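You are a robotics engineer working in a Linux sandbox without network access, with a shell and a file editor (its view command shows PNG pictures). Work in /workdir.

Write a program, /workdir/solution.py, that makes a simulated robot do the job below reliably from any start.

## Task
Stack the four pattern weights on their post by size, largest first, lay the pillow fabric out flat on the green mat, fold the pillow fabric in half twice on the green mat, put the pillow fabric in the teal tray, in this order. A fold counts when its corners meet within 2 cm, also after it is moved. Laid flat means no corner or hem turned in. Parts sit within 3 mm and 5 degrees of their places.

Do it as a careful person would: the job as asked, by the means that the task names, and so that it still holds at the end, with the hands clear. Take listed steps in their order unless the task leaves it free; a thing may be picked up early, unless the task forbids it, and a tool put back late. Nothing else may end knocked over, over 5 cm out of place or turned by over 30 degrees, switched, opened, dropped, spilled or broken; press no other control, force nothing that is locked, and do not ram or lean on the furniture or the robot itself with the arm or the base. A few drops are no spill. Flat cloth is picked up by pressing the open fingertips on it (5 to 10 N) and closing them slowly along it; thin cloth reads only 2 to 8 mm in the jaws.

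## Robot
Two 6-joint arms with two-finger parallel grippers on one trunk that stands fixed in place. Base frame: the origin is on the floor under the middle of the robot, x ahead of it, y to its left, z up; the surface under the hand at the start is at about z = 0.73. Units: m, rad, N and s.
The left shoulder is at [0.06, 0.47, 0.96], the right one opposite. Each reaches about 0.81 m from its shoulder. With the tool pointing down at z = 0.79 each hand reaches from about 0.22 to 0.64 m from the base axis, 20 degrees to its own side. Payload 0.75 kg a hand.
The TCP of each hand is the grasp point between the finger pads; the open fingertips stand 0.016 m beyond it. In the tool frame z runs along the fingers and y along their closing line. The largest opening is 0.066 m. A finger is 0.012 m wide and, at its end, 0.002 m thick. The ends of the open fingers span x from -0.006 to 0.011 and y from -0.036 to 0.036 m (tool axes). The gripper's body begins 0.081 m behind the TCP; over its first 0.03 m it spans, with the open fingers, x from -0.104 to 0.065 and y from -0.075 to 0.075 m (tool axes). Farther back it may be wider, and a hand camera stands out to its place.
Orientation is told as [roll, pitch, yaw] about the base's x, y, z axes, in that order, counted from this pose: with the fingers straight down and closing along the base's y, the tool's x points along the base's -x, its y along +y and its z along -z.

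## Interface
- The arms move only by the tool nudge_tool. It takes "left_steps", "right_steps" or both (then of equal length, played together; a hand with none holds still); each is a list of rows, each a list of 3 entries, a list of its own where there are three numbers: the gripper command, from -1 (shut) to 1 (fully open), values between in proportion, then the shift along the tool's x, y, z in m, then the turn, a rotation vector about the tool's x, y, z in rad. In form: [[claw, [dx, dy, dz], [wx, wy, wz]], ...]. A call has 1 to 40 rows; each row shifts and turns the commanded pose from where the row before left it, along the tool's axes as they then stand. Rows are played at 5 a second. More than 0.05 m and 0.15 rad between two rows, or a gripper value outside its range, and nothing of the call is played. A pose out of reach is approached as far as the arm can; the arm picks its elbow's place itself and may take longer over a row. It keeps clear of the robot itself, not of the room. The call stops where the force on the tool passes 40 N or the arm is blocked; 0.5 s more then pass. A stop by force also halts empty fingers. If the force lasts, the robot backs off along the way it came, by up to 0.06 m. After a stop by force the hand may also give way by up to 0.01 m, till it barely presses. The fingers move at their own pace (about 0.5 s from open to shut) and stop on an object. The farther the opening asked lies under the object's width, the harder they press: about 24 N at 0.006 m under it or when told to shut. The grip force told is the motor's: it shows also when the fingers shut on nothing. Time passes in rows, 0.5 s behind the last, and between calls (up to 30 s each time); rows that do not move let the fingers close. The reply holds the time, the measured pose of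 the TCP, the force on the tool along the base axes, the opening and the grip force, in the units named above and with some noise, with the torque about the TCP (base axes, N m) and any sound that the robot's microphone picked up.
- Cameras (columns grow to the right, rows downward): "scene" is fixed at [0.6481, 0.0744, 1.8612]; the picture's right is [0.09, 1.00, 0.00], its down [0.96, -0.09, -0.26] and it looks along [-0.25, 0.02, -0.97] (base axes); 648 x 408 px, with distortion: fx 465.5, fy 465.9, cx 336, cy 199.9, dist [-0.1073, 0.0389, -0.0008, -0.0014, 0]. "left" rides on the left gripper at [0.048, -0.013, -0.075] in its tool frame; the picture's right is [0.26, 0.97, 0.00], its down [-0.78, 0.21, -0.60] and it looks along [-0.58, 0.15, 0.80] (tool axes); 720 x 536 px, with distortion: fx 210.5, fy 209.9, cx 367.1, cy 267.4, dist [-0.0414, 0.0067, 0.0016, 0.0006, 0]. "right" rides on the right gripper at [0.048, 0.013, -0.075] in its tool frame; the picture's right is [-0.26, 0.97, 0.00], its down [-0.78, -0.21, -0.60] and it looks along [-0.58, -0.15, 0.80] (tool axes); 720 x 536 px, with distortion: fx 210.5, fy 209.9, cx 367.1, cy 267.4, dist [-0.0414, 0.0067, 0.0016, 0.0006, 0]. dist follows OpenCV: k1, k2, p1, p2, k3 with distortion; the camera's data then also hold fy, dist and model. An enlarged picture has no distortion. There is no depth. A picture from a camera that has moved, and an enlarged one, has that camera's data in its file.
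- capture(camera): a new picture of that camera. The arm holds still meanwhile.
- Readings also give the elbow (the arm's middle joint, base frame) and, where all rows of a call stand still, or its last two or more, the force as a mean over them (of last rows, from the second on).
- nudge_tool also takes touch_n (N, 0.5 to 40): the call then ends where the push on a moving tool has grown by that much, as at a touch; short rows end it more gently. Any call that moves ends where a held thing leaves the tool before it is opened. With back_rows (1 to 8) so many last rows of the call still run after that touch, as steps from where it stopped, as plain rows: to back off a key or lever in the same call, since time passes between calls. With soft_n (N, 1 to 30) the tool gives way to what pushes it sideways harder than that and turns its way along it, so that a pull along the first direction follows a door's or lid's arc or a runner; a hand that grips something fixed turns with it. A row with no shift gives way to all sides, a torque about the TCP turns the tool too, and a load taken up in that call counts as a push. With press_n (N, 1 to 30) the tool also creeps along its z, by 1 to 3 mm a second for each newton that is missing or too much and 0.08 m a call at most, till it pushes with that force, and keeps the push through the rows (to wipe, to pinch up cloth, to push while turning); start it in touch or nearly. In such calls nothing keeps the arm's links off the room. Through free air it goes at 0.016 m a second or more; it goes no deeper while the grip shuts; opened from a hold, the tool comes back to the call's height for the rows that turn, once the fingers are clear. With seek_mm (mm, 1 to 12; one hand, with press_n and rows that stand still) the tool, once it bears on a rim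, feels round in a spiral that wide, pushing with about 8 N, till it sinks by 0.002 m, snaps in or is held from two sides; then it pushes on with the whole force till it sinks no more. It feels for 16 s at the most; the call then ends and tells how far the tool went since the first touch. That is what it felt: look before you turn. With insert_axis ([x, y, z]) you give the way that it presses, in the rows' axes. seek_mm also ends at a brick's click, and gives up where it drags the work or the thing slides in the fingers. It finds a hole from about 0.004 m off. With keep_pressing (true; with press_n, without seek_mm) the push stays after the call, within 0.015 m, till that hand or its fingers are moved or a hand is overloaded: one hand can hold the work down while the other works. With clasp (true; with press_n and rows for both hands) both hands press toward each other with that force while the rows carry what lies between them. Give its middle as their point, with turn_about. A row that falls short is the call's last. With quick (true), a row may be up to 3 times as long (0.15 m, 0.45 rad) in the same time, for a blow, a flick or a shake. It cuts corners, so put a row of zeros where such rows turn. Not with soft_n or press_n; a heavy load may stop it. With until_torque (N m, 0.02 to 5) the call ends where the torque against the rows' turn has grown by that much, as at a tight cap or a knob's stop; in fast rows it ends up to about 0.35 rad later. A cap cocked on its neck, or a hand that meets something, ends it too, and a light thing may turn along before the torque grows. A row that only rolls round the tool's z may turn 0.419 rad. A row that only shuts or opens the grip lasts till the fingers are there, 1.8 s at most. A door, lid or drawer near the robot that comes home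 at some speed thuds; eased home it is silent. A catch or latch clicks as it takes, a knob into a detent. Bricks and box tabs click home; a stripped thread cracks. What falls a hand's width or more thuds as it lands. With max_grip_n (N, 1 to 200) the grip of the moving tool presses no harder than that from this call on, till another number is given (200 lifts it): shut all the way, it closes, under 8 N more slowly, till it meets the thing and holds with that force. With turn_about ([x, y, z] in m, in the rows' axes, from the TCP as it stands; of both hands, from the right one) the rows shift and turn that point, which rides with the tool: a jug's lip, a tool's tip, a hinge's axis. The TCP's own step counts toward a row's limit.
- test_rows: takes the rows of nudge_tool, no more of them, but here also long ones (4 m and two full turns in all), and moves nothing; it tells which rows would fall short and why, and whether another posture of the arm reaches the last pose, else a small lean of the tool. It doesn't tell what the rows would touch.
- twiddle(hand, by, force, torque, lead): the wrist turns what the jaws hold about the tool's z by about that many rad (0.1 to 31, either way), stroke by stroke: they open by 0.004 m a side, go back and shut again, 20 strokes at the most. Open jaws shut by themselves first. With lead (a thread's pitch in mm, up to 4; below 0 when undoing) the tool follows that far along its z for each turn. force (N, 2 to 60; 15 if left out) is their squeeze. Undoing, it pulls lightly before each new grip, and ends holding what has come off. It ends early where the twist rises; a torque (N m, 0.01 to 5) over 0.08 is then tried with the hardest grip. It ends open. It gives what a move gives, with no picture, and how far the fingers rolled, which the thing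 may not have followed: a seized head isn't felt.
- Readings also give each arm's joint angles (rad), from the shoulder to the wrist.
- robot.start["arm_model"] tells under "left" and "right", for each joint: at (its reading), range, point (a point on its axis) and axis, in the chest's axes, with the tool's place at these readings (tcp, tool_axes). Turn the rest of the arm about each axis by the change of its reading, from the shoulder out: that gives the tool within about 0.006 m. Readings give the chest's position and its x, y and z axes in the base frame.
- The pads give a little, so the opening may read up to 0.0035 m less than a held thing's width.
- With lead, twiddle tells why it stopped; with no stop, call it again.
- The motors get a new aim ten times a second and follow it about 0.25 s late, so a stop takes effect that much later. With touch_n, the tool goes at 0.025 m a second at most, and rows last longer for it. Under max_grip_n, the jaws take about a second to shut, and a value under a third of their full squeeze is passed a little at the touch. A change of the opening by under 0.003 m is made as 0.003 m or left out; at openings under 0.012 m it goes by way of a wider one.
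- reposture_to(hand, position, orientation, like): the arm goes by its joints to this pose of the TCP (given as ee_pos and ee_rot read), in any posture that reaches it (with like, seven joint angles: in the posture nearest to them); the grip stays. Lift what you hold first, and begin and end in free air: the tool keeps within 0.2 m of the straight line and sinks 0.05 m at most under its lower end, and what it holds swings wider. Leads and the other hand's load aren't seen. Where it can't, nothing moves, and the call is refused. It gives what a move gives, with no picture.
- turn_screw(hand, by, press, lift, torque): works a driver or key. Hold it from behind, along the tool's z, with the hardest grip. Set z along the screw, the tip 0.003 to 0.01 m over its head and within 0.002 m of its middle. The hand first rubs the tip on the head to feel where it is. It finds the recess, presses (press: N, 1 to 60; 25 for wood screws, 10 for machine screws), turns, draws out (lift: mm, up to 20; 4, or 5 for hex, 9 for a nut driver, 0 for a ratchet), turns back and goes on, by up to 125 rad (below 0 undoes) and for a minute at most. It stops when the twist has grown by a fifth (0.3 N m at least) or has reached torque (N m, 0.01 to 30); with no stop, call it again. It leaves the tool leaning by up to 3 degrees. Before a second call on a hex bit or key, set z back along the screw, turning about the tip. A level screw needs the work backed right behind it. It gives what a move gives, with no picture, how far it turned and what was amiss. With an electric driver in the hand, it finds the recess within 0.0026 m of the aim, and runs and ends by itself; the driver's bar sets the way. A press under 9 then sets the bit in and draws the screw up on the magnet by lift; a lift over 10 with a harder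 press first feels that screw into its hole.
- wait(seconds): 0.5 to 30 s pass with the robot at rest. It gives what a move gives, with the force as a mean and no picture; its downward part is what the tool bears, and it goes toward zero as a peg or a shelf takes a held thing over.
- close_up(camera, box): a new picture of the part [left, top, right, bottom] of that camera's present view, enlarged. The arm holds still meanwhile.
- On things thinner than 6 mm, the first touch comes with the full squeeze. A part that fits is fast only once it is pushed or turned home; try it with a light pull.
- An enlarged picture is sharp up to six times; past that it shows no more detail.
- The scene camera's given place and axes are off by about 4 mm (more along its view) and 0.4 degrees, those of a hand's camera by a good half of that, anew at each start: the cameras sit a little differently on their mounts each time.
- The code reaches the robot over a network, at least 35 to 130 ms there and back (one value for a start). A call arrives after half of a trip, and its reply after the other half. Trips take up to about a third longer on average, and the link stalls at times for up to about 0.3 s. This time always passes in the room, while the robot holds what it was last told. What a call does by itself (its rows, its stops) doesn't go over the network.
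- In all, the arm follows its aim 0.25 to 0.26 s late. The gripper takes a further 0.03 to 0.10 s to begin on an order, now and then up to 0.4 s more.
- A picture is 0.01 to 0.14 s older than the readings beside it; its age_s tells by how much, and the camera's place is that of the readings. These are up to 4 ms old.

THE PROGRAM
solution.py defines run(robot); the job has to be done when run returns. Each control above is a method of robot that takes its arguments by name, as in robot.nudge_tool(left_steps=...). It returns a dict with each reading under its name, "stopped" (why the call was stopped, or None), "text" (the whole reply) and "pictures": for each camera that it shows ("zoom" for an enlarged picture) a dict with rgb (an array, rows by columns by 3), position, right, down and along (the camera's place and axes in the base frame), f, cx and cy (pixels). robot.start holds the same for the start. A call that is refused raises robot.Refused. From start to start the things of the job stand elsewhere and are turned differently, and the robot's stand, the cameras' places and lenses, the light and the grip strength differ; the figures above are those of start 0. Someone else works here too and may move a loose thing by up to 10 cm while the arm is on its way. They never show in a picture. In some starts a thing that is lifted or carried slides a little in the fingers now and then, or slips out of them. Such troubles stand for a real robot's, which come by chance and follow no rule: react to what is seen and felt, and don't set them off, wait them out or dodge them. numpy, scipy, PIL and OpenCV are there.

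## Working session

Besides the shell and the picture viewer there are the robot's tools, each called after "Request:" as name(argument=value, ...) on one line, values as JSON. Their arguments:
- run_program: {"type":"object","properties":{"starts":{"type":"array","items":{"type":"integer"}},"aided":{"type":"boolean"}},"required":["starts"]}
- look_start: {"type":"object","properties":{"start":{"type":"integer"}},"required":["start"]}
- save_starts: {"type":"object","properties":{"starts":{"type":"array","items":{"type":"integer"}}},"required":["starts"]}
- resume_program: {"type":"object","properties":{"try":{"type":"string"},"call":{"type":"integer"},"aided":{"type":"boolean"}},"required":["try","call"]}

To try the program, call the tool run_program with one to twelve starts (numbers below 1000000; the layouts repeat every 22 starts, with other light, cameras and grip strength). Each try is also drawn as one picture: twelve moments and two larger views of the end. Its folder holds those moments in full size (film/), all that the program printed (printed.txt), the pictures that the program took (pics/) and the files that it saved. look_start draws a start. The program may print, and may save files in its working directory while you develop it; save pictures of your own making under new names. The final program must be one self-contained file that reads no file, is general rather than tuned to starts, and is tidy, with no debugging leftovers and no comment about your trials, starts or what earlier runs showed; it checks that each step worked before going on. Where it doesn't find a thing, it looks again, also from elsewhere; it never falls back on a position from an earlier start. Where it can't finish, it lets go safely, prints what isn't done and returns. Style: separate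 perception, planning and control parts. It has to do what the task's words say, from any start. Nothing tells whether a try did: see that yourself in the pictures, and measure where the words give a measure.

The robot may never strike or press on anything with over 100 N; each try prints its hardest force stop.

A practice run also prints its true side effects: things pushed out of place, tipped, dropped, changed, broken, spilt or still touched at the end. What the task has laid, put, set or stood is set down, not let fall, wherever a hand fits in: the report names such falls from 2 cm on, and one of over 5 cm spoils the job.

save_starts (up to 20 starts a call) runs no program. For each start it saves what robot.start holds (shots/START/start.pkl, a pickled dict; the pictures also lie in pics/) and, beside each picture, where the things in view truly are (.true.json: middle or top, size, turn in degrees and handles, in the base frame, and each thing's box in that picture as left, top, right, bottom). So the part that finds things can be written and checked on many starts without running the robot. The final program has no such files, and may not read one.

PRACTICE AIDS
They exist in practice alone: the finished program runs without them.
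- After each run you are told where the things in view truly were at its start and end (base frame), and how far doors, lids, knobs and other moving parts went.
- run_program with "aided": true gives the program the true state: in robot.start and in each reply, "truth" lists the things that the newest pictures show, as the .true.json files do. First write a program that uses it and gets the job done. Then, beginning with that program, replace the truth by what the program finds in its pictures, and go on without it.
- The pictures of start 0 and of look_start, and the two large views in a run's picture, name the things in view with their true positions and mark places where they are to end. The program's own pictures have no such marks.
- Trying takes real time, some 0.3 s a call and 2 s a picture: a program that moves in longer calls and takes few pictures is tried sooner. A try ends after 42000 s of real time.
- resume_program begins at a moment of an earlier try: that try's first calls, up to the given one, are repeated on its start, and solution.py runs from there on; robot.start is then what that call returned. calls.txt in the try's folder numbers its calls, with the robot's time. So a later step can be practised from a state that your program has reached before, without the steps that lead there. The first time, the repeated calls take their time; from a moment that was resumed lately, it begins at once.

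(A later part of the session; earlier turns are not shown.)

View /workdir/tmp/a.png

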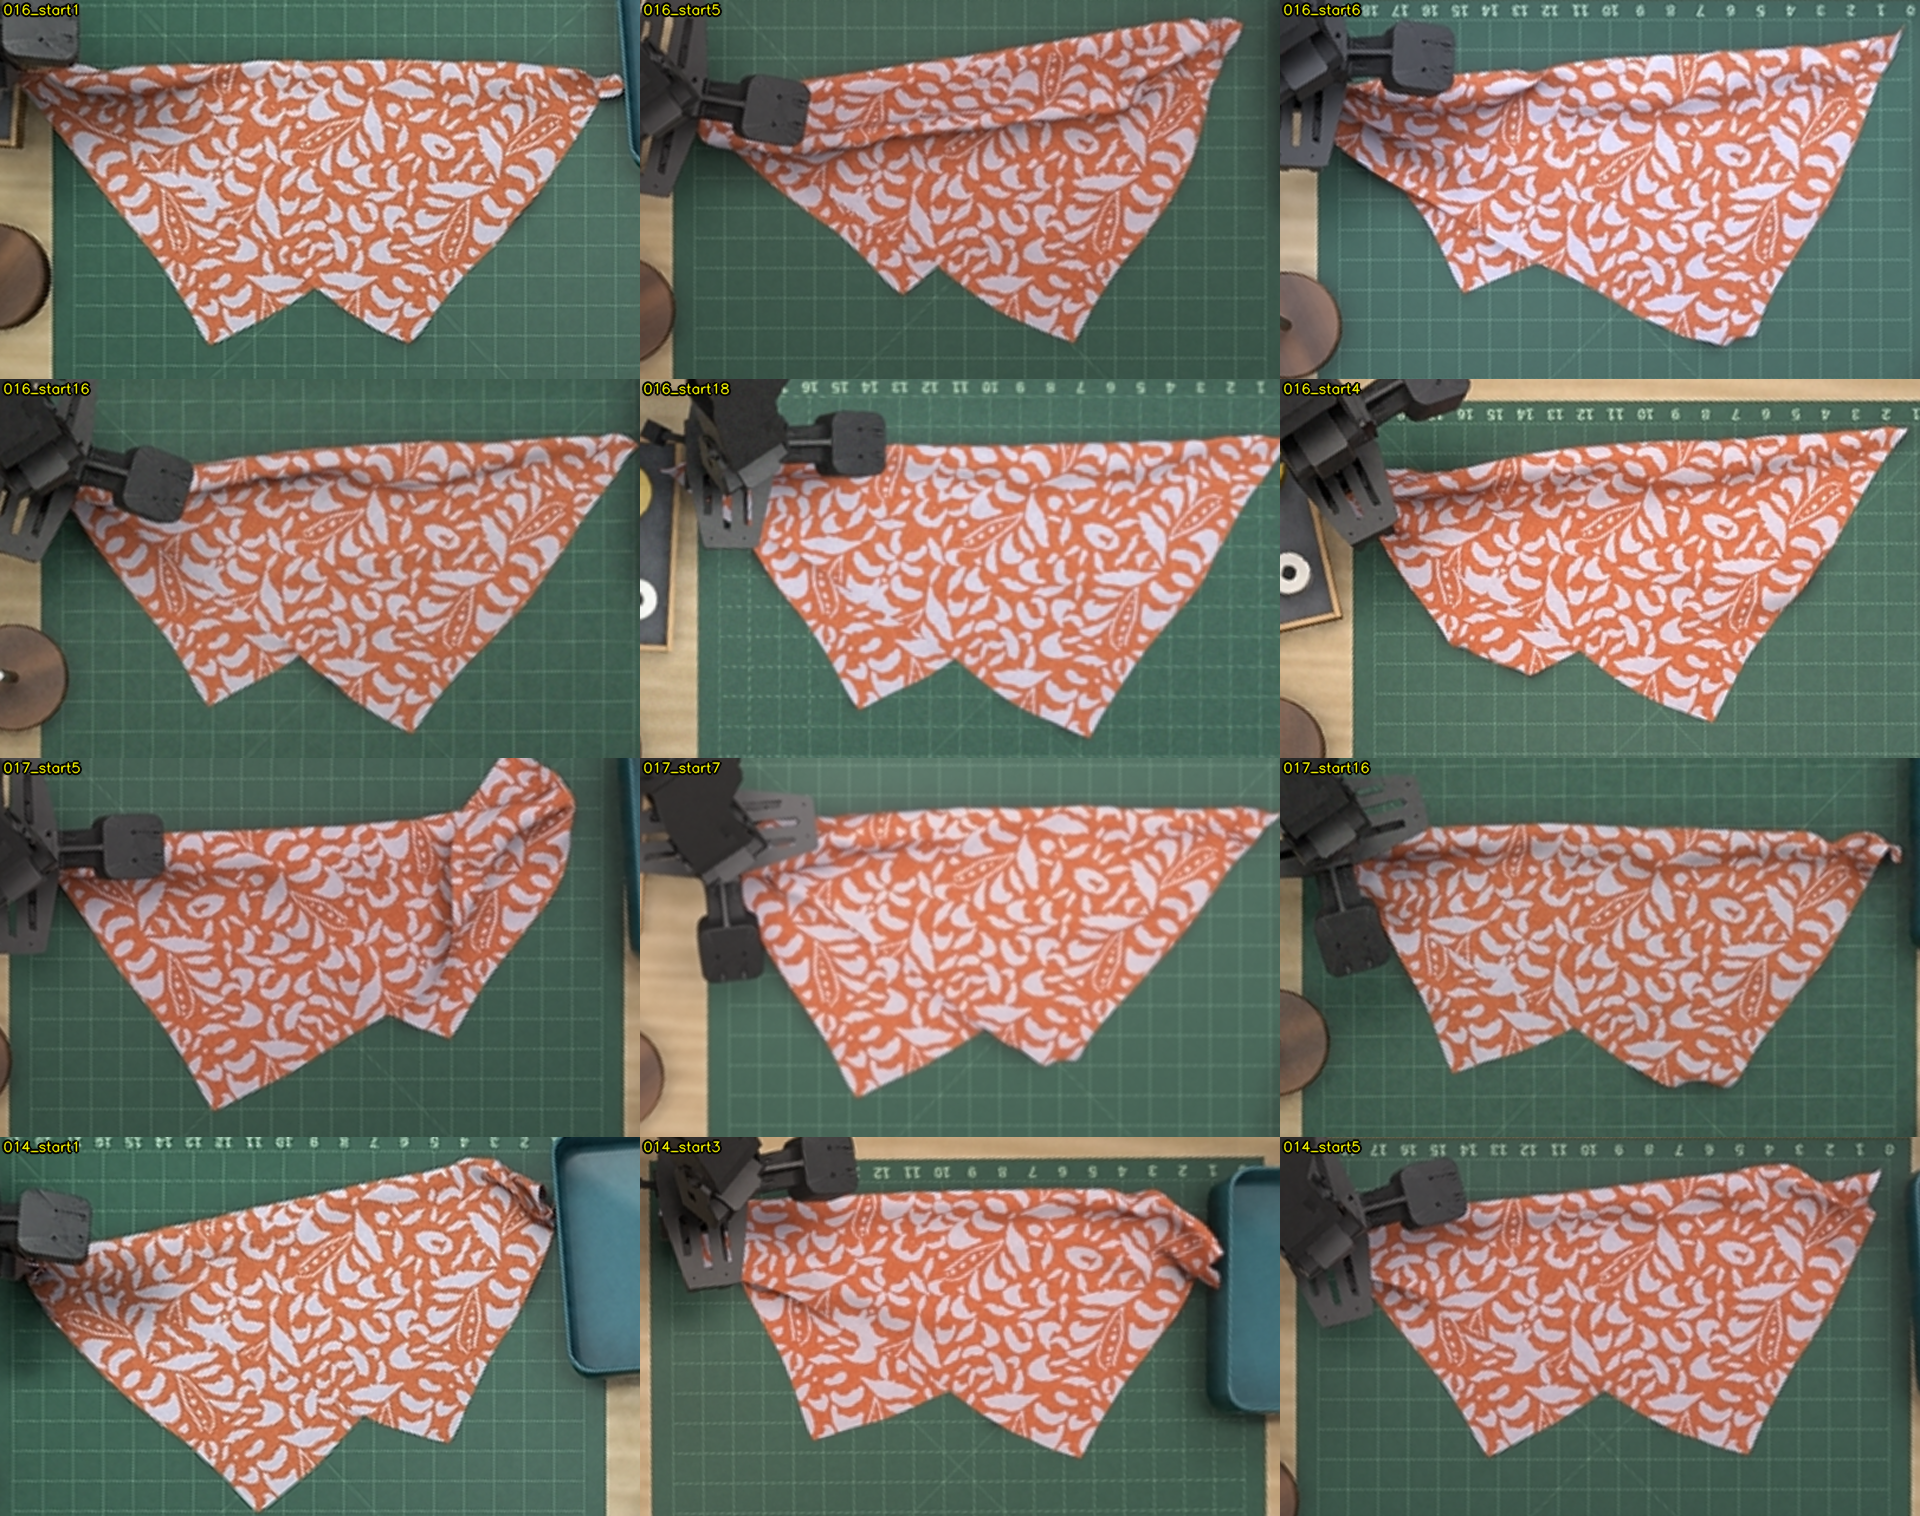

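```bash
cd /workdir; ls; ls src; wc -l src/*; cat mk.py; cat src/00_head.py src/10_view.py src/20_fabric_view.py
```

```text
cam.py
core.py
cors.py
dev.py
e1.py
e10.py
e11.py
e12.py
e2.py
e3.py
e4.py
e5.py
e6.py
e7.py
e8.py
e9.py
ed.py
fitm.py
kin.py
ld.py
mk.py
mont.py
pick.py
pics
reg.py
runs
shots
solution.py
src
start0
summ.py
tmp
tops.py
xb.py
xlib.py
00_head.py
10_view.py
20_fabric_view.py
30_arm.py
35_reach.py
40_fabric_plan.py
50_rig.py
55_hands.py
60_calib.py
75_fabric.py
  119 src/00_head.py
  191 src/10_view.py
   79 src/20_fabric_view.py
  115 src/30_arm.py
   62 src/35_reach.py
   76 src/40_fabric_plan.py
  146 src/50_rig.py
   39 src/55_hands.py
   55 src/60_calib.py
   89 src/75_fabric.py
  971 total
#!/usr/bin/env python3
"""mk.py [experiment.py [run call]] : build solution.py"""
import sys, glob, pickle, base64, zlib, re
src=''.join(open(f).read() for f in sorted(glob.glob('/workdir/src/*.py')))
open('/workdir/core.py','w').write(src+'\ndef log(*a): pass\n')
if len(sys.argv)==1:
    out=''.join(l for l in src.splitlines(True) if not l.rstrip().endswith('#dev')).rstrip()+'\n'
else:
    out=src.replace('def run(robot)','def real_run(robot)')+open('/workdir/dev.py').read()+''.join(open(f).read() for f in sys.argv[1].split(','))
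    if len(sys.argv)>2:
        D=[]
        for arg in sys.argv[2:]:
            r,n=arg.split(':'); d=pickle.load(open(f'/workdir/runs/{r}/state.pkl','rb')); n=int(n)
            d['state']=d.pop('states')[n]; d['n']=n; d['name']=r; D.append(d)
        out+='\nSTATE=%r\n'%base64.b64encode(zlib.compress(pickle.dumps(D)))
open('/workdir/solution.py','w').write(out); compile(out,'solution.py','exec')
"""Stack the pattern weights on their post, then spread, fold and put away the pillow fabric.

Parts, in order: geometry, perception (pictures to places), planning (places to
hand poses), control (hand poses to robot calls) and the job that ties them up.

All places are told in the base frame as pinned to the cutting mat: its inch grid
is the target against which the scene camera and both arms are calibrated.
"""
from collections import namedtuple
from itertools import combinations, product

import cv2
import numpy as np
from scipy import ndimage
from scipy.optimize import least_squares
from scipy.spatial.transform import Rotation

HANDS = ("left", "right")
SIDE = {"left": 1.0, "right": -1.0}
TABLE_Z = 0.73
GRID_PITCH = 0.0254
MAT_SIZE = np.array([0.42, 0.52])
FULL_OPENING = 0.066
FINGERTIP = np.array([0.003, 0.0, 0.0155])  # from the TCP, in tool axes
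FABRIC_SIZE = np.array([0.31, 0.435])
TRAVEL_HEIGHT = 0.125
PINCH_PUSH = 9.0
RELEASE_OPENING = 0.036
HELD_INSET = 0.018  # from a pinched corner to the jaws, along either hem
TOOL_DOWN = np.diag([-1.0, 1.0, -1.0])
UP = np.array([0.0, 0.0, 1.0])


class StepFailed(Exception):
    """A step of the job cannot be completed."""


# ======================================================================== geometry

Pose = namedtuple("Pose", "point axes")


def turn(vector):
    """Rotation matrix of a rotation vector."""
    return cv2.Rodrigues(np.asarray(vector, float))[0]


def turn_vector(matrix):
    return Rotation.from_matrix(matrix).as_rotvec()


def length(vectors):
    return np.linalg.norm(vectors, axis=-1)


def unit(vectors):
    return np.asarray(vectors) / np.maximum(length(vectors), 1e-9)[..., None]


def bearing(vector):
    return float(np.arctan2(vector[1], vector[0]))


def wrapped(angle):
    return (angle + np.pi) % (2 * np.pi) - np.pi


def heading(angle):
    return np.stack([np.cos(angle), np.sin(angle)], -1)


def leftward(vector):
    """A plane vector turned by a quarter turn."""
    return np.array([-vector[1], vector[0]])


def above(places, height=0.0):
    """Points at a height over the table."""
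    places = np.asarray(places, float)[..., :2]
    return np.concatenate([places, np.full_like(places[..., :1], TABLE_Z + height)], -1)


def blend(first, second, share):
    swing = turn_vector(first.axes.T @ second.axes)
    return Pose(first.point + share * (second.point - first.point), first.axes @ turn(share * swing))


class Rectangle(namedtuple("Rectangle", "middle size yaw")):
    """A rectangle on the table; its first axis is the one nearer to the base's x."""

    @classmethod
    def around(cls, places):
        middle, size, degrees = cv2.minAreaRect(np.float32(places[:, :2] * 1000))
        quarters = round(degrees / 90)
        size = size[::-1] if quarters % 2 else size
        return cls(np.array(middle) / 1000, np.array(size) / 1000, np.radians(degrees - 90 * quarters))

    @property
    def axes(self):
        return np.array([heading(self.yaw), leftward(heading(self.yaw))]).T

    @property
    def corners(self):
        return self.place(np.array([[-1, -1], [1, -1], [1, 1], [-1, 1]]) * self.size / 2)

    def grown(self, margin):
        return self._replace(size=self.size + 2 * margin)

    def place(self, local):
        return self.middle + np.asarray(local) @ self.axes.T

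    def local(self, places):
        return (np.asarray(places)[..., :2] - self.middle) @ self.axes

    def depth(self, places):
        """How far places lie inside the outline; negative outside."""
        return (self.size / 2 - np.abs(self.local(places))).min(-1)


# ====================================================================== perception

class View:
    """A picture with the pose and the lens of its camera."""

    def __init__(self, picture):
        self.rgb = np.ascontiguousarray(picture["rgb"], np.uint8)
        axes = np.array([picture["right"], picture["down"], picture["along"]]).T
        self.pose = Pose(np.array(picture["position"], float), turn(turn_vector(axes)))
        self.focal = np.array([picture["f"], picture.get("fy", picture["f"])], float)
        self.centre = np.array([picture["cx"], picture["cy"]], float)
        self.distortion = np.array(picture.get("dist", np.zeros(5)), float)

    @property
    def size(self):
        return np.array(self.rgb.shape[1::-1])

    def pixels(self, points):
        """Where points show in the picture; far outside it for those out of view."""
        local = (np.asarray(points) - self.pose.point) @ self.pose.axes
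        x, y = np.moveaxis(np.clip(local[..., :2] / np.maximum(local[..., 2:], 1e-4), -4, 4), -1, 0)
        k1, k2, p1, p2, k3 = self.distortion
        r = x * x + y * y
        gain = 1 + r * (k1 + r * (k2 + r * k3))
        bent = [x * gain + 2 * p1 * x * y + p2 * (r + 2 * x * x),
                y * gain + 2 * p2 * x * y + p1 * (r + 2 * y * y)]
        return self.centre + self.focal * np.stack(bent, -1)

    def rays(self, pixels):
        lens = np.array([[self.focal[0], 0, self.centre[0]], [0, self.focal[1], self.centre[1]], [0, 0, 1]])
        flat = cv2.undistortPointsIter(np.asarray(pixels, float).reshape(-1, 1, 2), lens, self.distortion,
                                       None, None, (cv2.TERM_CRITERIA_COUNT, 25, 0)).reshape(-1, 2)
        return unit(np.c_[flat, np.ones(len(flat))] @ self.pose.axes.T)

    def box_around(self, points):
        """The part of the picture that holds these points: left, top, right, bottom."""
        pixels = self.pixels(points)
        low = np.clip(np.floor(pixels.min(0)), 0, self.size - 16)
        high = np.clip(np.ceil(pixels.max(0)), low + 16, self.size)
        return [int(value) for value in (*low, *high)]

    def sample(self, points, image=None):
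        """Colours (or another image's values) at a two-way array of points; zero out of view."""
        pixels = np.float32(np.clip(self.pixels(points), -9, 9999))
        return cv2.remap(self.rgb if image is None else image, pixels[..., 0], pixels[..., 1], cv2.INTER_LINEAR)


def hit_level(origin, rays, height=0.0):
    """Where rays meet the level plane at a height over the table."""
    return origin[:2] + rays[:, :2] * ((TABLE_Z + height - origin[2]) / rays[:, 2:])


class TopView:
    """A picture redrawn as a square map of a level plane: rows run along x, columns along y."""

    def __init__(self, view, middle, reach, step, height=0.0):
        self.step = step
        self.origin = np.asarray(middle)[:2] - reach
        count = int(round(2 * reach / step)) + 1
        self.places = self.origin + step * np.moveaxis(np.mgrid[:count, :count], 0, -1)
        self.rgb = view.sample(above(self.places, height))

    def disc(self, diameter):
        width = 2 * int(round(diameter / self.step / 2)) + 1
        return cv2.getStructuringElement(cv2.MORPH_ELLIPSE, (width, width))

    def opened(self, mask, diameter):
        return cv2.morphologyEx(np.uint8(mask), cv2.MORPH_OPEN, self.disc(diameter)) > 0

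    def closed(self, mask, diameter):
        return cv2.morphologyEx(np.uint8(mask), cv2.MORPH_CLOSE, self.disc(diameter)) > 0

    def area(self, mask):
        return np.count_nonzero(mask) * self.step ** 2

    def patches(self, mask, least_area):
        """The mask's connected parts with their holes filled, largest first."""
        labels, _ = ndimage.label(mask)
        areas = np.bincount(labels.ravel())[1:] * self.step ** 2
        return [ndimage.binary_fill_holes(labels == k + 1) for k in np.argsort(-areas) if areas[k] >= least_area]

    def outline(self, mask):
        """Places along the rim of a patch, anticlockwise."""
        rims, _ = cv2.findContours(np.uint8(mask), cv2.RETR_EXTERNAL, cv2.CHAIN_APPROX_NONE)
        return self.origin + self.step * max(rims, key=len)[:, 0, ::-1]


def hue_saturation_value(rgb):
    """Hue in degrees; saturation and value from 0 to 1."""
    return cv2.split(cv2.cvtColor(cv2.GaussianBlur(np.float32(rgb) / 255, (0, 0), 1.0), cv2.COLOR_RGB2HSV))


def mat_coloured(rgb):
    hue, saturation, value = hue_saturation_value(rgb)
    return (hue > 100) & (hue < 172) & (saturation > 0.1) & (value > 0.14)


def wood_coloured(rgb):
    hue, saturation, value = hue_saturation_value(rgb)
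    return (hue > 24) & (hue < 65) & (saturation > 0.08) & (value > 0.45)


def find_mat(view):
    top = TopView(view, (0.5, 0.0), 0.6, 0.002)
    for patch in top.patches(top.opened(top.closed(mat_coloured(top.rgb), 0.006), 0.02), 0.1):
        seen = Rectangle.around(top.outline(patch))
        if np.abs(seen.size - MAT_SIZE).max() < 0.03:
            return seen._replace(size=MAT_SIZE)
    return None


def grid_line_pixels(rgb):
    """Pixels on the middles of the mat's pale lines, and the lines' directions there."""
    on_mat = cv2.morphologyEx(np.uint8(mat_coloured(rgb)), cv2.MORPH_CLOSE, np.ones((3, 3)))
    on_mat = cv2.erode(on_mat, np.ones((9, 9))) > 0
    light = cv2.GaussianBlur(np.log(np.float32(rgb).mean(2) + 10), (0, 0), 1.3)
    dy, dx = np.gradient(light)
    (dxy, dxx), dyy = np.gradient(dx), np.gradient(dy, axis=0)
    crest = np.maximum(np.hypot((dxx - dyy) / 2, dxy) - (dxx + dyy) / 2, 1e-9) * on_mat + 1e-9
    if on_mat.sum() < 2000:
        return np.zeros((0, 2)), np.zeros((0, 2))
    at = np.nonzero(crest > min(0.008, np.percentile(crest[on_mat], 85)))
    sine, cosine = (cv2.GaussianBlur(part * crest ** 2, (0, 0), 2)[at] for part in (-2 * dxy, dyy - dxx))
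    across = heading(np.arctan2(sine, cosine) / 2)
    offset = (dx[at] * across[:, 0] + dy[at] * across[:, 1]) / crest[at]
    keep = np.nonzero(np.abs(offset) < 0.6)[0]
    keep = keep[::len(keep) // 2500 + 1]
    return (np.c_[at[1], at[0]] + across * offset[:, None])[keep], across[keep, ::-1] * [1, -1]


def camera_pose_on_mat(view, mat, far_off=False):
    """The camera's true pose, from the grid in its picture and its rough pose; None if unclear.

    far_off: the rough pose may be wrong by several degrees and by whole cells."""
    pixels, along = grid_line_pixels(view.rgb)
    if len(pixels) < 400:
        return None
    mat_axes = turn(mat.yaw * UP)
    rays = view.rays(pixels) @ mat_axes
    normals = unit(np.cross(rays, view.rays(pixels + along) @ mat_axes))
    swing = np.zeros(3)
    for scale in (0.08, 0.03) if far_off else ():
        swing = least_squares(lambda w: np.abs(normals @ turn(w).T)[:, :2].min(1), swing,
                              loss="arctan", f_scale=scale).x
    slant = np.abs(normals @ turn(swing).T)[:, :2]
    keep = (slant.min(1) < 0.1) & (rays[:, 2] < -0.45)
    rays, axis = rays[keep], slant[keep].argmax(1)
    if np.bincount(axis, minlength=2).min() < 100:
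        return None

    def in_cells(guess):
        places = hit_level(guess[3:], rays @ turn(guess[:3]).T)
        return places[np.arange(len(axis)), axis] / GRID_PITCH - 0.5

    def miss(guess):
        off_line = (in_cells(guess) + 0.5) % 1 - 0.5
        return off_line * GRID_PITCH * rays[:, 2] ** 2 * view.focal[0] / (guess[5] - TABLE_Z)

    def phases(guess):
        waves = np.exp(2j * np.pi * in_cells(guess))
        return np.array([waves[axis == k].mean() for k in (0, 1)])

    rough = mat.local(view.pose.point)
    guess = max((np.r_[swing, rough, view.pose.point[2] + rise] for rise in np.arange(-0.02, 0.02, 0.001)),
                key=lambda option: np.abs(phases(option)).sum())
    guess[3:5] -= np.angle(phases(guess)) / (2 * np.pi) * GRID_PITCH
    for scale in (2.0, 0.7):
        guess = least_squares(miss, guess, loss="arctan", f_scale=scale, x_scale="jac", max_nfev=60).x
    if np.mean(np.abs(miss(guess)) < 0.7) < 0.75 or length(guess[:3]) > 0.25:
        return None
    axes = mat_axes @ turn(guess[:3]) @ mat_axes.T @ view.pose.axes
    guess[3:5] -= np.round((guess[3:5] - rough) / GRID_PITCH) * GRID_PITCH
    pose = Pose(np.r_[mat.place(guess[3:5]), guess[5]], axes)
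    return match_mat_outline(view, mat, pose) if far_off else pose


def match_mat_outline(view, mat, pose):
    """Shift a camera pose by the whole grid cells that make the mat's outline fit its picture."""
    rows, columns = np.mgrid[2:view.size[1]:5, 2:view.size[0]:5].reshape(2, -1)
    rays = view.rays(np.c_[columns, rows]) @ view.pose.axes @ pose.axes.T
    green, wood = (hit_level(pose.point, rays[test(view.rgb)[rows, columns] & (rays[:, 2] < -0.3)])
                   for test in (mat_coloured, wood_coloured))

    def misfit(shift):
        wrong = np.sum(mat.depth(green + shift) < -0.003) + np.sum(mat.depth(wood + shift) > 0.003)
        return wrong + 10 * length(shift) / GRID_PITCH

    shift = min((mat.axes @ cells * GRID_PITCH for cells in product((-1, 0, 1), repeat=2)), key=misfit)
    return Pose(pose.point + np.r_[shift, 0], pose.axes)


def tint(rgb):
    """How far colours lie from green toward magenta: about 0 for grey, and the same in light and shade."""
    light = np.log(cv2.GaussianBlur(np.float32(rgb), (0, 0), 1.0) + 12)
    return light @ np.float32([1, -2, 1])


def fabric_patches(top):
    """The parts of a map that show the orange and lavender print, largest first."""
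    hue, saturation, value = hue_saturation_value(top.rgb)
    tints = tint(top.rgb)
    orange = (hue > 5) & (hue < 28) & (saturation > 0.4) & (tints > 0.13)
    if top.area(orange) < 2e-4:
        return []
    bright = value > 0.4 * np.median(value[orange])
    printed = (tints > np.median(tints[orange]) - 0.27) & (bright | (saturation > 0.35))
    printed &= cv2.dilate(np.uint8(orange & bright), top.disc(0.036)) > 0
    return top.patches(top.opened(top.closed(printed, 0.003), 0.003), 4e-4)


Tip = namedtuple("Tip", "place inward angle")


class Silhouette:
    """The fabric's outline on the table."""

    SPACING = 0.002

    def __init__(self, top, patch):
        self.area = top.area(patch)
        self.middle = top.places[patch].mean(0)
        rim = ndimage.gaussian_filter1d(top.outline(patch), 1.5, axis=0, mode="wrap")
        run = np.r_[0, np.cumsum(length(np.diff(rim, axis=0)))]
        self.rim = np.stack([np.interp(np.arange(0, run[-1], self.SPACING), run, part) for part in rim.T], -1)
        self.box = Rectangle.around(self.rim)

    def depth(self, place):
        """How far a place lies inside the outline; negative outside."""
        return cv2.pointPolygonTest(np.float32(self.rim), (float(place[0]), float(place[1])), True)

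    def stretch(self, place, distance):
        """The rim from a place on for some way: anticlockwise, or back if the distance is negative."""
        steps = np.arange(int(abs(distance) / self.SPACING) + 1) * int(np.sign(distance))
        return self.rim[(np.argmin(length(self.rim - place)) + steps) % len(self.rim)]

    def tip_at(self, place):
        ahead, behind = (unit(self.stretch(place, way)[-1] - place) for way in (0.045, -0.045))
        angle = (bearing(behind) - bearing(ahead)) % (2 * np.pi)
        return Tip(place, heading(bearing(ahead) + angle / 2), angle)

    def tip_toward(self, direction):
        return self.tip_at(self.rim[np.argmax(self.rim @ direction)])

    def tips(self):
        """The outline's pointed places, anticlockwise."""
        angles = np.array([self.tip_at(place).angle for place in self.rim])
        sharpest = angles == ndimage.minimum_filter1d(angles, 31, mode="wrap")
        return [self.tip_at(place) for place in self.rim[sharpest & (angles < 2.3)]]

    def corners(self):
        """The four outermost tips: near right, far right, far left, near left."""
        return [self.tip_toward(self.box.axes @ np.sign(self.box.local(corner))) for corner in self.box.corners]

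    def bulge(self, first, second):
        """How far the rim strays from the straight line between two places on it, anticlockwise."""
        chord = second - first
        return np.abs((self.stretch(first, length(chord)) - first) @ leftward(unit(chord))).max()


def tip_near(view, tip):
    """A tip of the fabric as a closer picture shows it; None if it is gone."""
    top = TopView(view, tip.place, 0.13, 0.001, 0.002)
    patches = fabric_patches(top)
    if not patches:
        return None
    seen = Silhouette(top, patches[0])
    near = seen.rim[length(seen.rim - tip.place) < 0.022]
    return tip._replace(place=near[np.argmin(near @ tip.inward)]) if len(near) else None
```

```bash
cd /workdir; cat src/30_arm.py src/35_reach.py src/40_fabric_plan.py
```

```text
# ======================================================================== planning

class ArmModel:
    """One arm's kinematics, both as its motors read and as it truly stands."""

    JOINTS = [0, 1, 3, 4, 5, 6]
    LEAST_ELBOW_BEND = 0.45
    # Expected size of each error: joint zeros, sag per lever, base shift and turn, camera shift and turn.
    ERROR_SIZES = np.repeat([0.015, 0.05, 0.02, 0.01, 0.015, 0.002, 0.003], [3, 3, 6, 3, 3, 3, 3])

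    def __init__(self, told, chest):
        self.zero = np.array(told["at"])[self.JOINTS]
        self.limits = np.array(told["range"])[self.JOINTS].T + [[0.025], [-0.025]]
        self.limits[0, 2] = self.LEAST_ELBOW_BEND
        self.pivots = chest.point + np.array(told["point"])[self.JOINTS] @ chest.axes.T
        self.spindles = unit(np.array(told["axis"])[self.JOINTS] @ chest.axes.T)
        self.tool = Pose(chest.point + chest.axes @ told["tcp"],
                         turn(turn_vector(chest.axes @ np.array(told["tool_axes"]).T)))
        self.shoulder = self.pivots[1]
        self.hand_length = length(self.tool.point - self.pivots[4]) + FINGERTIP[2]
        self.errors = np.zeros(len(self.ERROR_SIZES))
        self.mount = None
        self.sightings = []

    def chain(self, angles):
        """The TCP as the motors read it, with each joint's pivot and axis."""
        axes, shift, pivots, spindles = np.eye(3), np.zeros(3), [], []
        for pivot, spindle, angle in zip(self.pivots, self.spindles, angles - self.zero):
            pivots.append(axes @ pivot + shift)
            spindles.append(axes @ spindle)
            axes = axes @ turn(spindle * angle)
            shift = pivots[-1] - axes @ pivot
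        return Pose(axes @ self.tool.point + shift, axes @ self.tool.axes), np.array(pivots), np.array(spindles)

    def read_pose(self, angles):
        return self.chain(angles)[0]

    def tip_pose(self, angles, errors=None):
        """The true pose of the point between the fingertips."""
        errors = self.errors if errors is None else errors
        tool, pivots, spindles = self.chain(angles)
        arms = (tool.point + pivots[4]) / 2 - pivots
        levers = spindles[:, 1] * arms[:, 0] - spindles[:, 0] * arms[:, 1]
        tool = self.read_pose(angles + errors[:6] + errors[6:12] * levers)
        base = turn(errors[15:18])
        tip = tool.point + tool.axes @ FINGERTIP
        return Pose(self.shoulder + errors[12:15] + base @ (tip - self.shoulder), base @ tool.axes)

    def camera_pose(self, angles, errors=None):
        errors = self.errors if errors is None else errors
        tip = self.tip_pose(angles, errors)
        return Pose(tip.point + tip.axes @ (self.mount.point + errors[18:21]),
                    tip.axes @ turn(errors[21:]) @ self.mount.axes)

    def calibrate(self, angles, camera):
        """Add one true pose of the hand's camera, and fit the errors to all poses so far."""
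        self.sightings.append((angles, camera))

        def misfit(scaled):
            parts = [scaled]
            for posture, seen in self.sightings:
                model = self.camera_pose(posture, scaled * self.ERROR_SIZES)
                miss = np.r_[(model.point - seen.point) / 3e-4, turn_vector(model.axes @ seen.axes.T) / 1e-3]
                parts.append(miss / (1 + miss @ miss / 25) ** 0.25)
            return np.concatenate(parts)

        fit = least_squares(misfit, self.errors / self.ERROR_SIZES, method="lm", ftol=1e-4)
        self.errors = fit.x * self.ERROR_SIZES

    def solve(self, goal, seed, forward=None, ease=0.004):
        """Joint angles near the seed that bring the fingertips to a pose, and how far they miss it.

        The ease trades a little of the hand's lean for a quiet forearm where the wrist is straight."""
        forward = forward or self.tip_pose
        angles = np.array(seed, float)
        weights = np.repeat([1.0, 0.1], 3)
        roll = ease * np.eye(6)[3]
        for _ in range(40):
            pose = forward(angles)
            miss = weights * np.r_[goal.point - pose.point, turn_vector(goal.axes @ pose.axes.T)]
            _, pivots, spindles = self.chain(angles)
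            slopes = np.vstack([weights[:, None] * np.c_[np.cross(spindles, pose.point - pivots), spindles].T, roll])
            for _ in range(2):
                step = np.linalg.solve(slopes.T @ slopes + 1e-5 * np.eye(6), slopes.T @ np.r_[miss, -roll @ angles])
                slopes[:, np.where(step > 0, angles >= self.limits[1], angles <= self.limits[0])] = 0
            moved = np.clip(angles + step * min(1, 0.4 / max(np.abs(step).max(), 1e-9)), *self.limits)
            if np.abs(moved - angles).max() < 1e-4:
                break
            angles = moved
        return angles, float(length(miss))

    def overreach(self, point, axes):
        """By how much the wrist would have to go beyond its reach."""
        lowest = self.limits[1, 1] - 0.025
        stretched = [(lowest, bend) for bend in np.linspace(1.7, 0.7, 6)] + [(lowest - k / 6, 0.7) for k in range(1, 8)]
        tips = [self.tip_pose(np.array([bearing(self.outward(point)), lift, bend, 0, 0.5, 0])) for lift, bend in stretched]
        farthest = np.array([tip.point - self.hand_length * tip.axes[:, 2] for tip in tips]) - self.shoulder
        wrist = point - self.hand_length * axes[..., 2] - self.shoulder
        return length(wrist[..., :2]) - np.interp(wrist[..., 2], farthest[:, 2], length(farthest[:, :2]))

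    def within(self, place, radius):
        """A place, drawn in toward the shoulder if it lies farther out than a radius."""
        return self.shoulder[:2] + self.outward(place) * min(radius, length(place[:2] - self.shoulder[:2]))

    def outward(self, place):
        return unit(np.asarray(place)[:2] - self.shoulder[:2])


def hand_axes(facing, lean=0.0, toward=None):
    """Tool axes for a hand that points down, its camera looking along `facing` and its jaws across
    that; the fingers then lean by an angle toward `toward` (by default, the way that it faces)."""
    toward = facing if toward is None else toward
    return turn(-lean * np.r_[leftward(unit(toward)), 0]) @ turn(bearing(facing) * UP) @ TOOL_DOWN


Obstacle = namedtuple("Obstacle", "outline height")


def hand_shape(opening):
    """Points on the outside of a hand, from the point between its fingertips, in tool axes."""
    halves = [(0.005 + 0.38 * back, opening / 2 + 0.002 + 0.42 * back, back) for back in np.linspace(0, 0.063, 8)]
    halves += [(0.022, 0.076, 0.09), (0.022, 0.05, 0.09), (0.0, 0.076, 0.09), (0.035, 0.035, 0.19)]
    points = [(a * x, b * y, -back) for x, y, back in halves for a, b in product((-1, 1), repeat=2)]
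    camera_and_mount = [(0.04, 0.089), (0.06, 0.089), (-0.075, 0.122), (-0.105, 0.11), (-0.118, 0.135)]
    return np.array(points + [(x, y, -back) for x, back in camera_and_mount for y in (-0.024, 0, 0.024)])


def clearance(obstacles, points, inside=None):
    """How far points lie from the nearest obstacle; the one given as `inside` is hollow."""
    least = np.full(points.shape[:-1], 1.0)
    for obstacle in obstacles:
        aside = obstacle.outline.depth(points) * (1 if obstacle is inside else -1)
        least = np.minimum(least, np.maximum(aside, points[..., 2] - TABLE_Z - obstacle.height))
    return least


def hand_pose(arm, point, facing=None, obstacles=(), opening=0.0, twist=0.0, level=False, inside=None, lean=(0, 0)):
    """The pose that gets the fingertips to a point clear of obstacles, as upright and as nearly
    facing a given way as can be; also what that costs, which is over 10 if it cannot be done.

    twist: how far the hand may be turned from that way.  level: both fingertips at one height.
    lean: the way that the fingers had best point, as long as their angle from upright."""
    outward = arm.outward(point)
    wanted = bearing(outward if facing is None else facing)
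    leans = np.arange(-0.6, 1.5, 0.06)
    turns, ahead, aside = (part.ravel() for part in np.meshgrid(
        np.linspace(-twist, twist, 1 + 2 * int(twist / 0.1)), leans, [0.0] if level else np.linspace(-0.48, 0.48, 9)))
    toward = heading(wanted + turns) if level else outward[None]
    toward = toward * np.where(toward @ outward < 0, -1, 1)[:, None]
    tilts = ahead[:, None] * toward[:, ::-1] * [1, -1] + aside[:, None] * toward
    axes = (Rotation.from_rotvec(np.c_[tilts, np.zeros(len(tilts))])
            * Rotation.from_rotvec((wanted + turns)[:, None] * UP)).as_matrix() @ TOOL_DOWN
    shape = hand_shape(opening)
    body = point + shape @ axes.transpose(0, 2, 1)
    over_table = (body[..., 2] - TABLE_Z)[:, shape[:, 2] < -0.05].min(1)
    gap = np.minimum(clearance(obstacles, body, inside).min(1), over_table)
    short = arm.overreach(point, axes)
    cost = (turns ** 2 + length(tilts + leftward(lean)) ** 2 + 6000 * np.maximum(0.018 - gap, 0) ** 2
            + 10 * (gap < 0) + (short > 0) * (20 + 1000 * short))
    best = np.argmin(cost)
    return Pose(np.asarray(point, float), axes[best]), cost[best]


def reaching(arm, point, facing=None):
    """An easy pose in free air."""
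    return hand_pose(arm, point, facing)[0]


def facing_of(pose):
    """The way that a hand would face if it were stood upright."""
    return unit(leftward(-pose.axes[:2, 1]) - pose.axes[:2, 0])


def raised(pose, height):
    return Pose(pose.point + height * UP, pose.axes)


# How far behind a tip of the fabric the jaws shut, how wide they open for it, how far to the left
# of the tip's middle line they shut, and the angle from that line to the pleat that they raise.
Bite = namedtuple("Bite", "depth opening aside slant", defaults=(0.0, 0.0))


def plan_bite(arm, tip, bite, later, obstacles):
    """The pose in which to pinch a tip whose middle line will later be turned to another bearing."""
    place = tip.place + bite.depth * tip.inward + bite.aside * leftward(tip.inward)
    outward = bearing(arm.outward(place))
    swing = wrapped(later - bearing(tip.inward))
    twist = min((wrapped(bearing(tip.inward) + bite.slant + half - outward) for half in (0, np.pi)),
                key=lambda option: max(abs(option), abs(option + swing)))
    return plan_pinch(arm, place, heading(outward + twist), bite.opening, obstacles)


def plan_pinch(arm, place, facing, opening, obstacles, twist=1.2):
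    """The pose in which to pinch the fabric at a place; None if the hand cannot get there."""
    pose, cost = hand_pose(arm, above(place), facing, obstacles, opening, twist, level=True)
    return raised(pose, 0.001 + 0.004 * abs(pose.axes[2, 0])) if cost < 10 else None


def plan_spot(mat, obstacles):
    """Where the flat fabric is to lie: on the mat, near the robot, and clear of what stands around."""
    edge = np.linspace(-0.5, 0.5, 12)
    rim = np.array([part for t in edge for part in ((t, -0.5), (t, 0.5), (0.5, t))]) * FABRIC_SIZE

    def cost(spot):
        free = clearance(obstacles, above(spot.place(rim))).min()
        elbow_room = clearance([thing for thing in obstacles if thing.height > 0.02], above(spot.corners))
        return (30 * max(0.012 - free, 0) + 30 * max(0.012 - mat.depth(spot.corners).min(), 0)
                + 30 * np.sum(np.maximum(0.09 - elbow_room, 0) ** 2) + abs(spot.middle[0] - 0.46) + 3 * spot.yaw ** 2)

    return min((Rectangle(mat.place((x, y)), FABRIC_SIZE, mat.yaw + yaw) for x, y, yaw in product(
        np.arange(-0.04, 0.041, 0.01), np.arange(-0.05, 0.051, 0.005), np.arange(-0.2, 0.21, 0.04))), key=cost)


def trailing_corner(seen, trail, held):
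    """Of the tips that trailed as the fabric was laid down, the one farthest from a held place.

    What trails has hung lowest before, so it is a true corner."""
    tips = [tip for tip in seen.tips() if tip.angle < 2.2 and (tip.place - seen.middle) @ trail > 0.05]
    return max(tips or [seen.tip_toward(trail)], key=lambda tip: length(tip.place - held) + tip.place @ trail)


def hold_poses(arms, grips, points, toward_body, obstacles, lean=0.0):
    """Poses for both hands that hold an edge by a left and a right point.

    grips: each hand's facing, counted from the middle line of the tip that it holds.
    toward_body: how far these lines are turned from along the edge, away from the robot."""
    along = bearing(points[0] - points[1])
    poses = {}
    for hand, point in zip(HANDS, points):
        outward = bearing(arms[hand].outward(point))
        inward = bearing(-SIDE[hand] * heading(along + SIDE[hand] * toward_body))
        facing = heading(outward + np.clip(wrapped(inward + grips[hand] - outward), -2.4, 2.4))
        poses[hand] = hand_pose(arms[hand], point, facing, obstacles, FULL_OPENING, 0.3,
                                lean=-SIDE[hand] * lean * heading(along))[0]
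    return poses


def in_step(stations):
    """Turn a list of poses for each hand into each hand's list of poses."""
    return {hand: [station[hand] for station in stations] for hand in stations[0]}


def edge_points(spot, ahead, span, height):
    """The left and right end of an edge that is held across a spot, some way ahead of its middle."""
    return above(spot.place([(ahead, span / 2), (ahead, -span / 2)]), height)


def landing(drop, height):
    """For fabric that hangs down by a drop: how far short of its place and how high the held edge
    goes on the way down, so that the rest trails out behind it."""
    return [(drop + 0.05, drop + 0.04), (drop + 0.05, drop + 0.015), (0.78 * drop, 0.78 * drop), (0.03, 0.02 + height), (0.0, height)]
```

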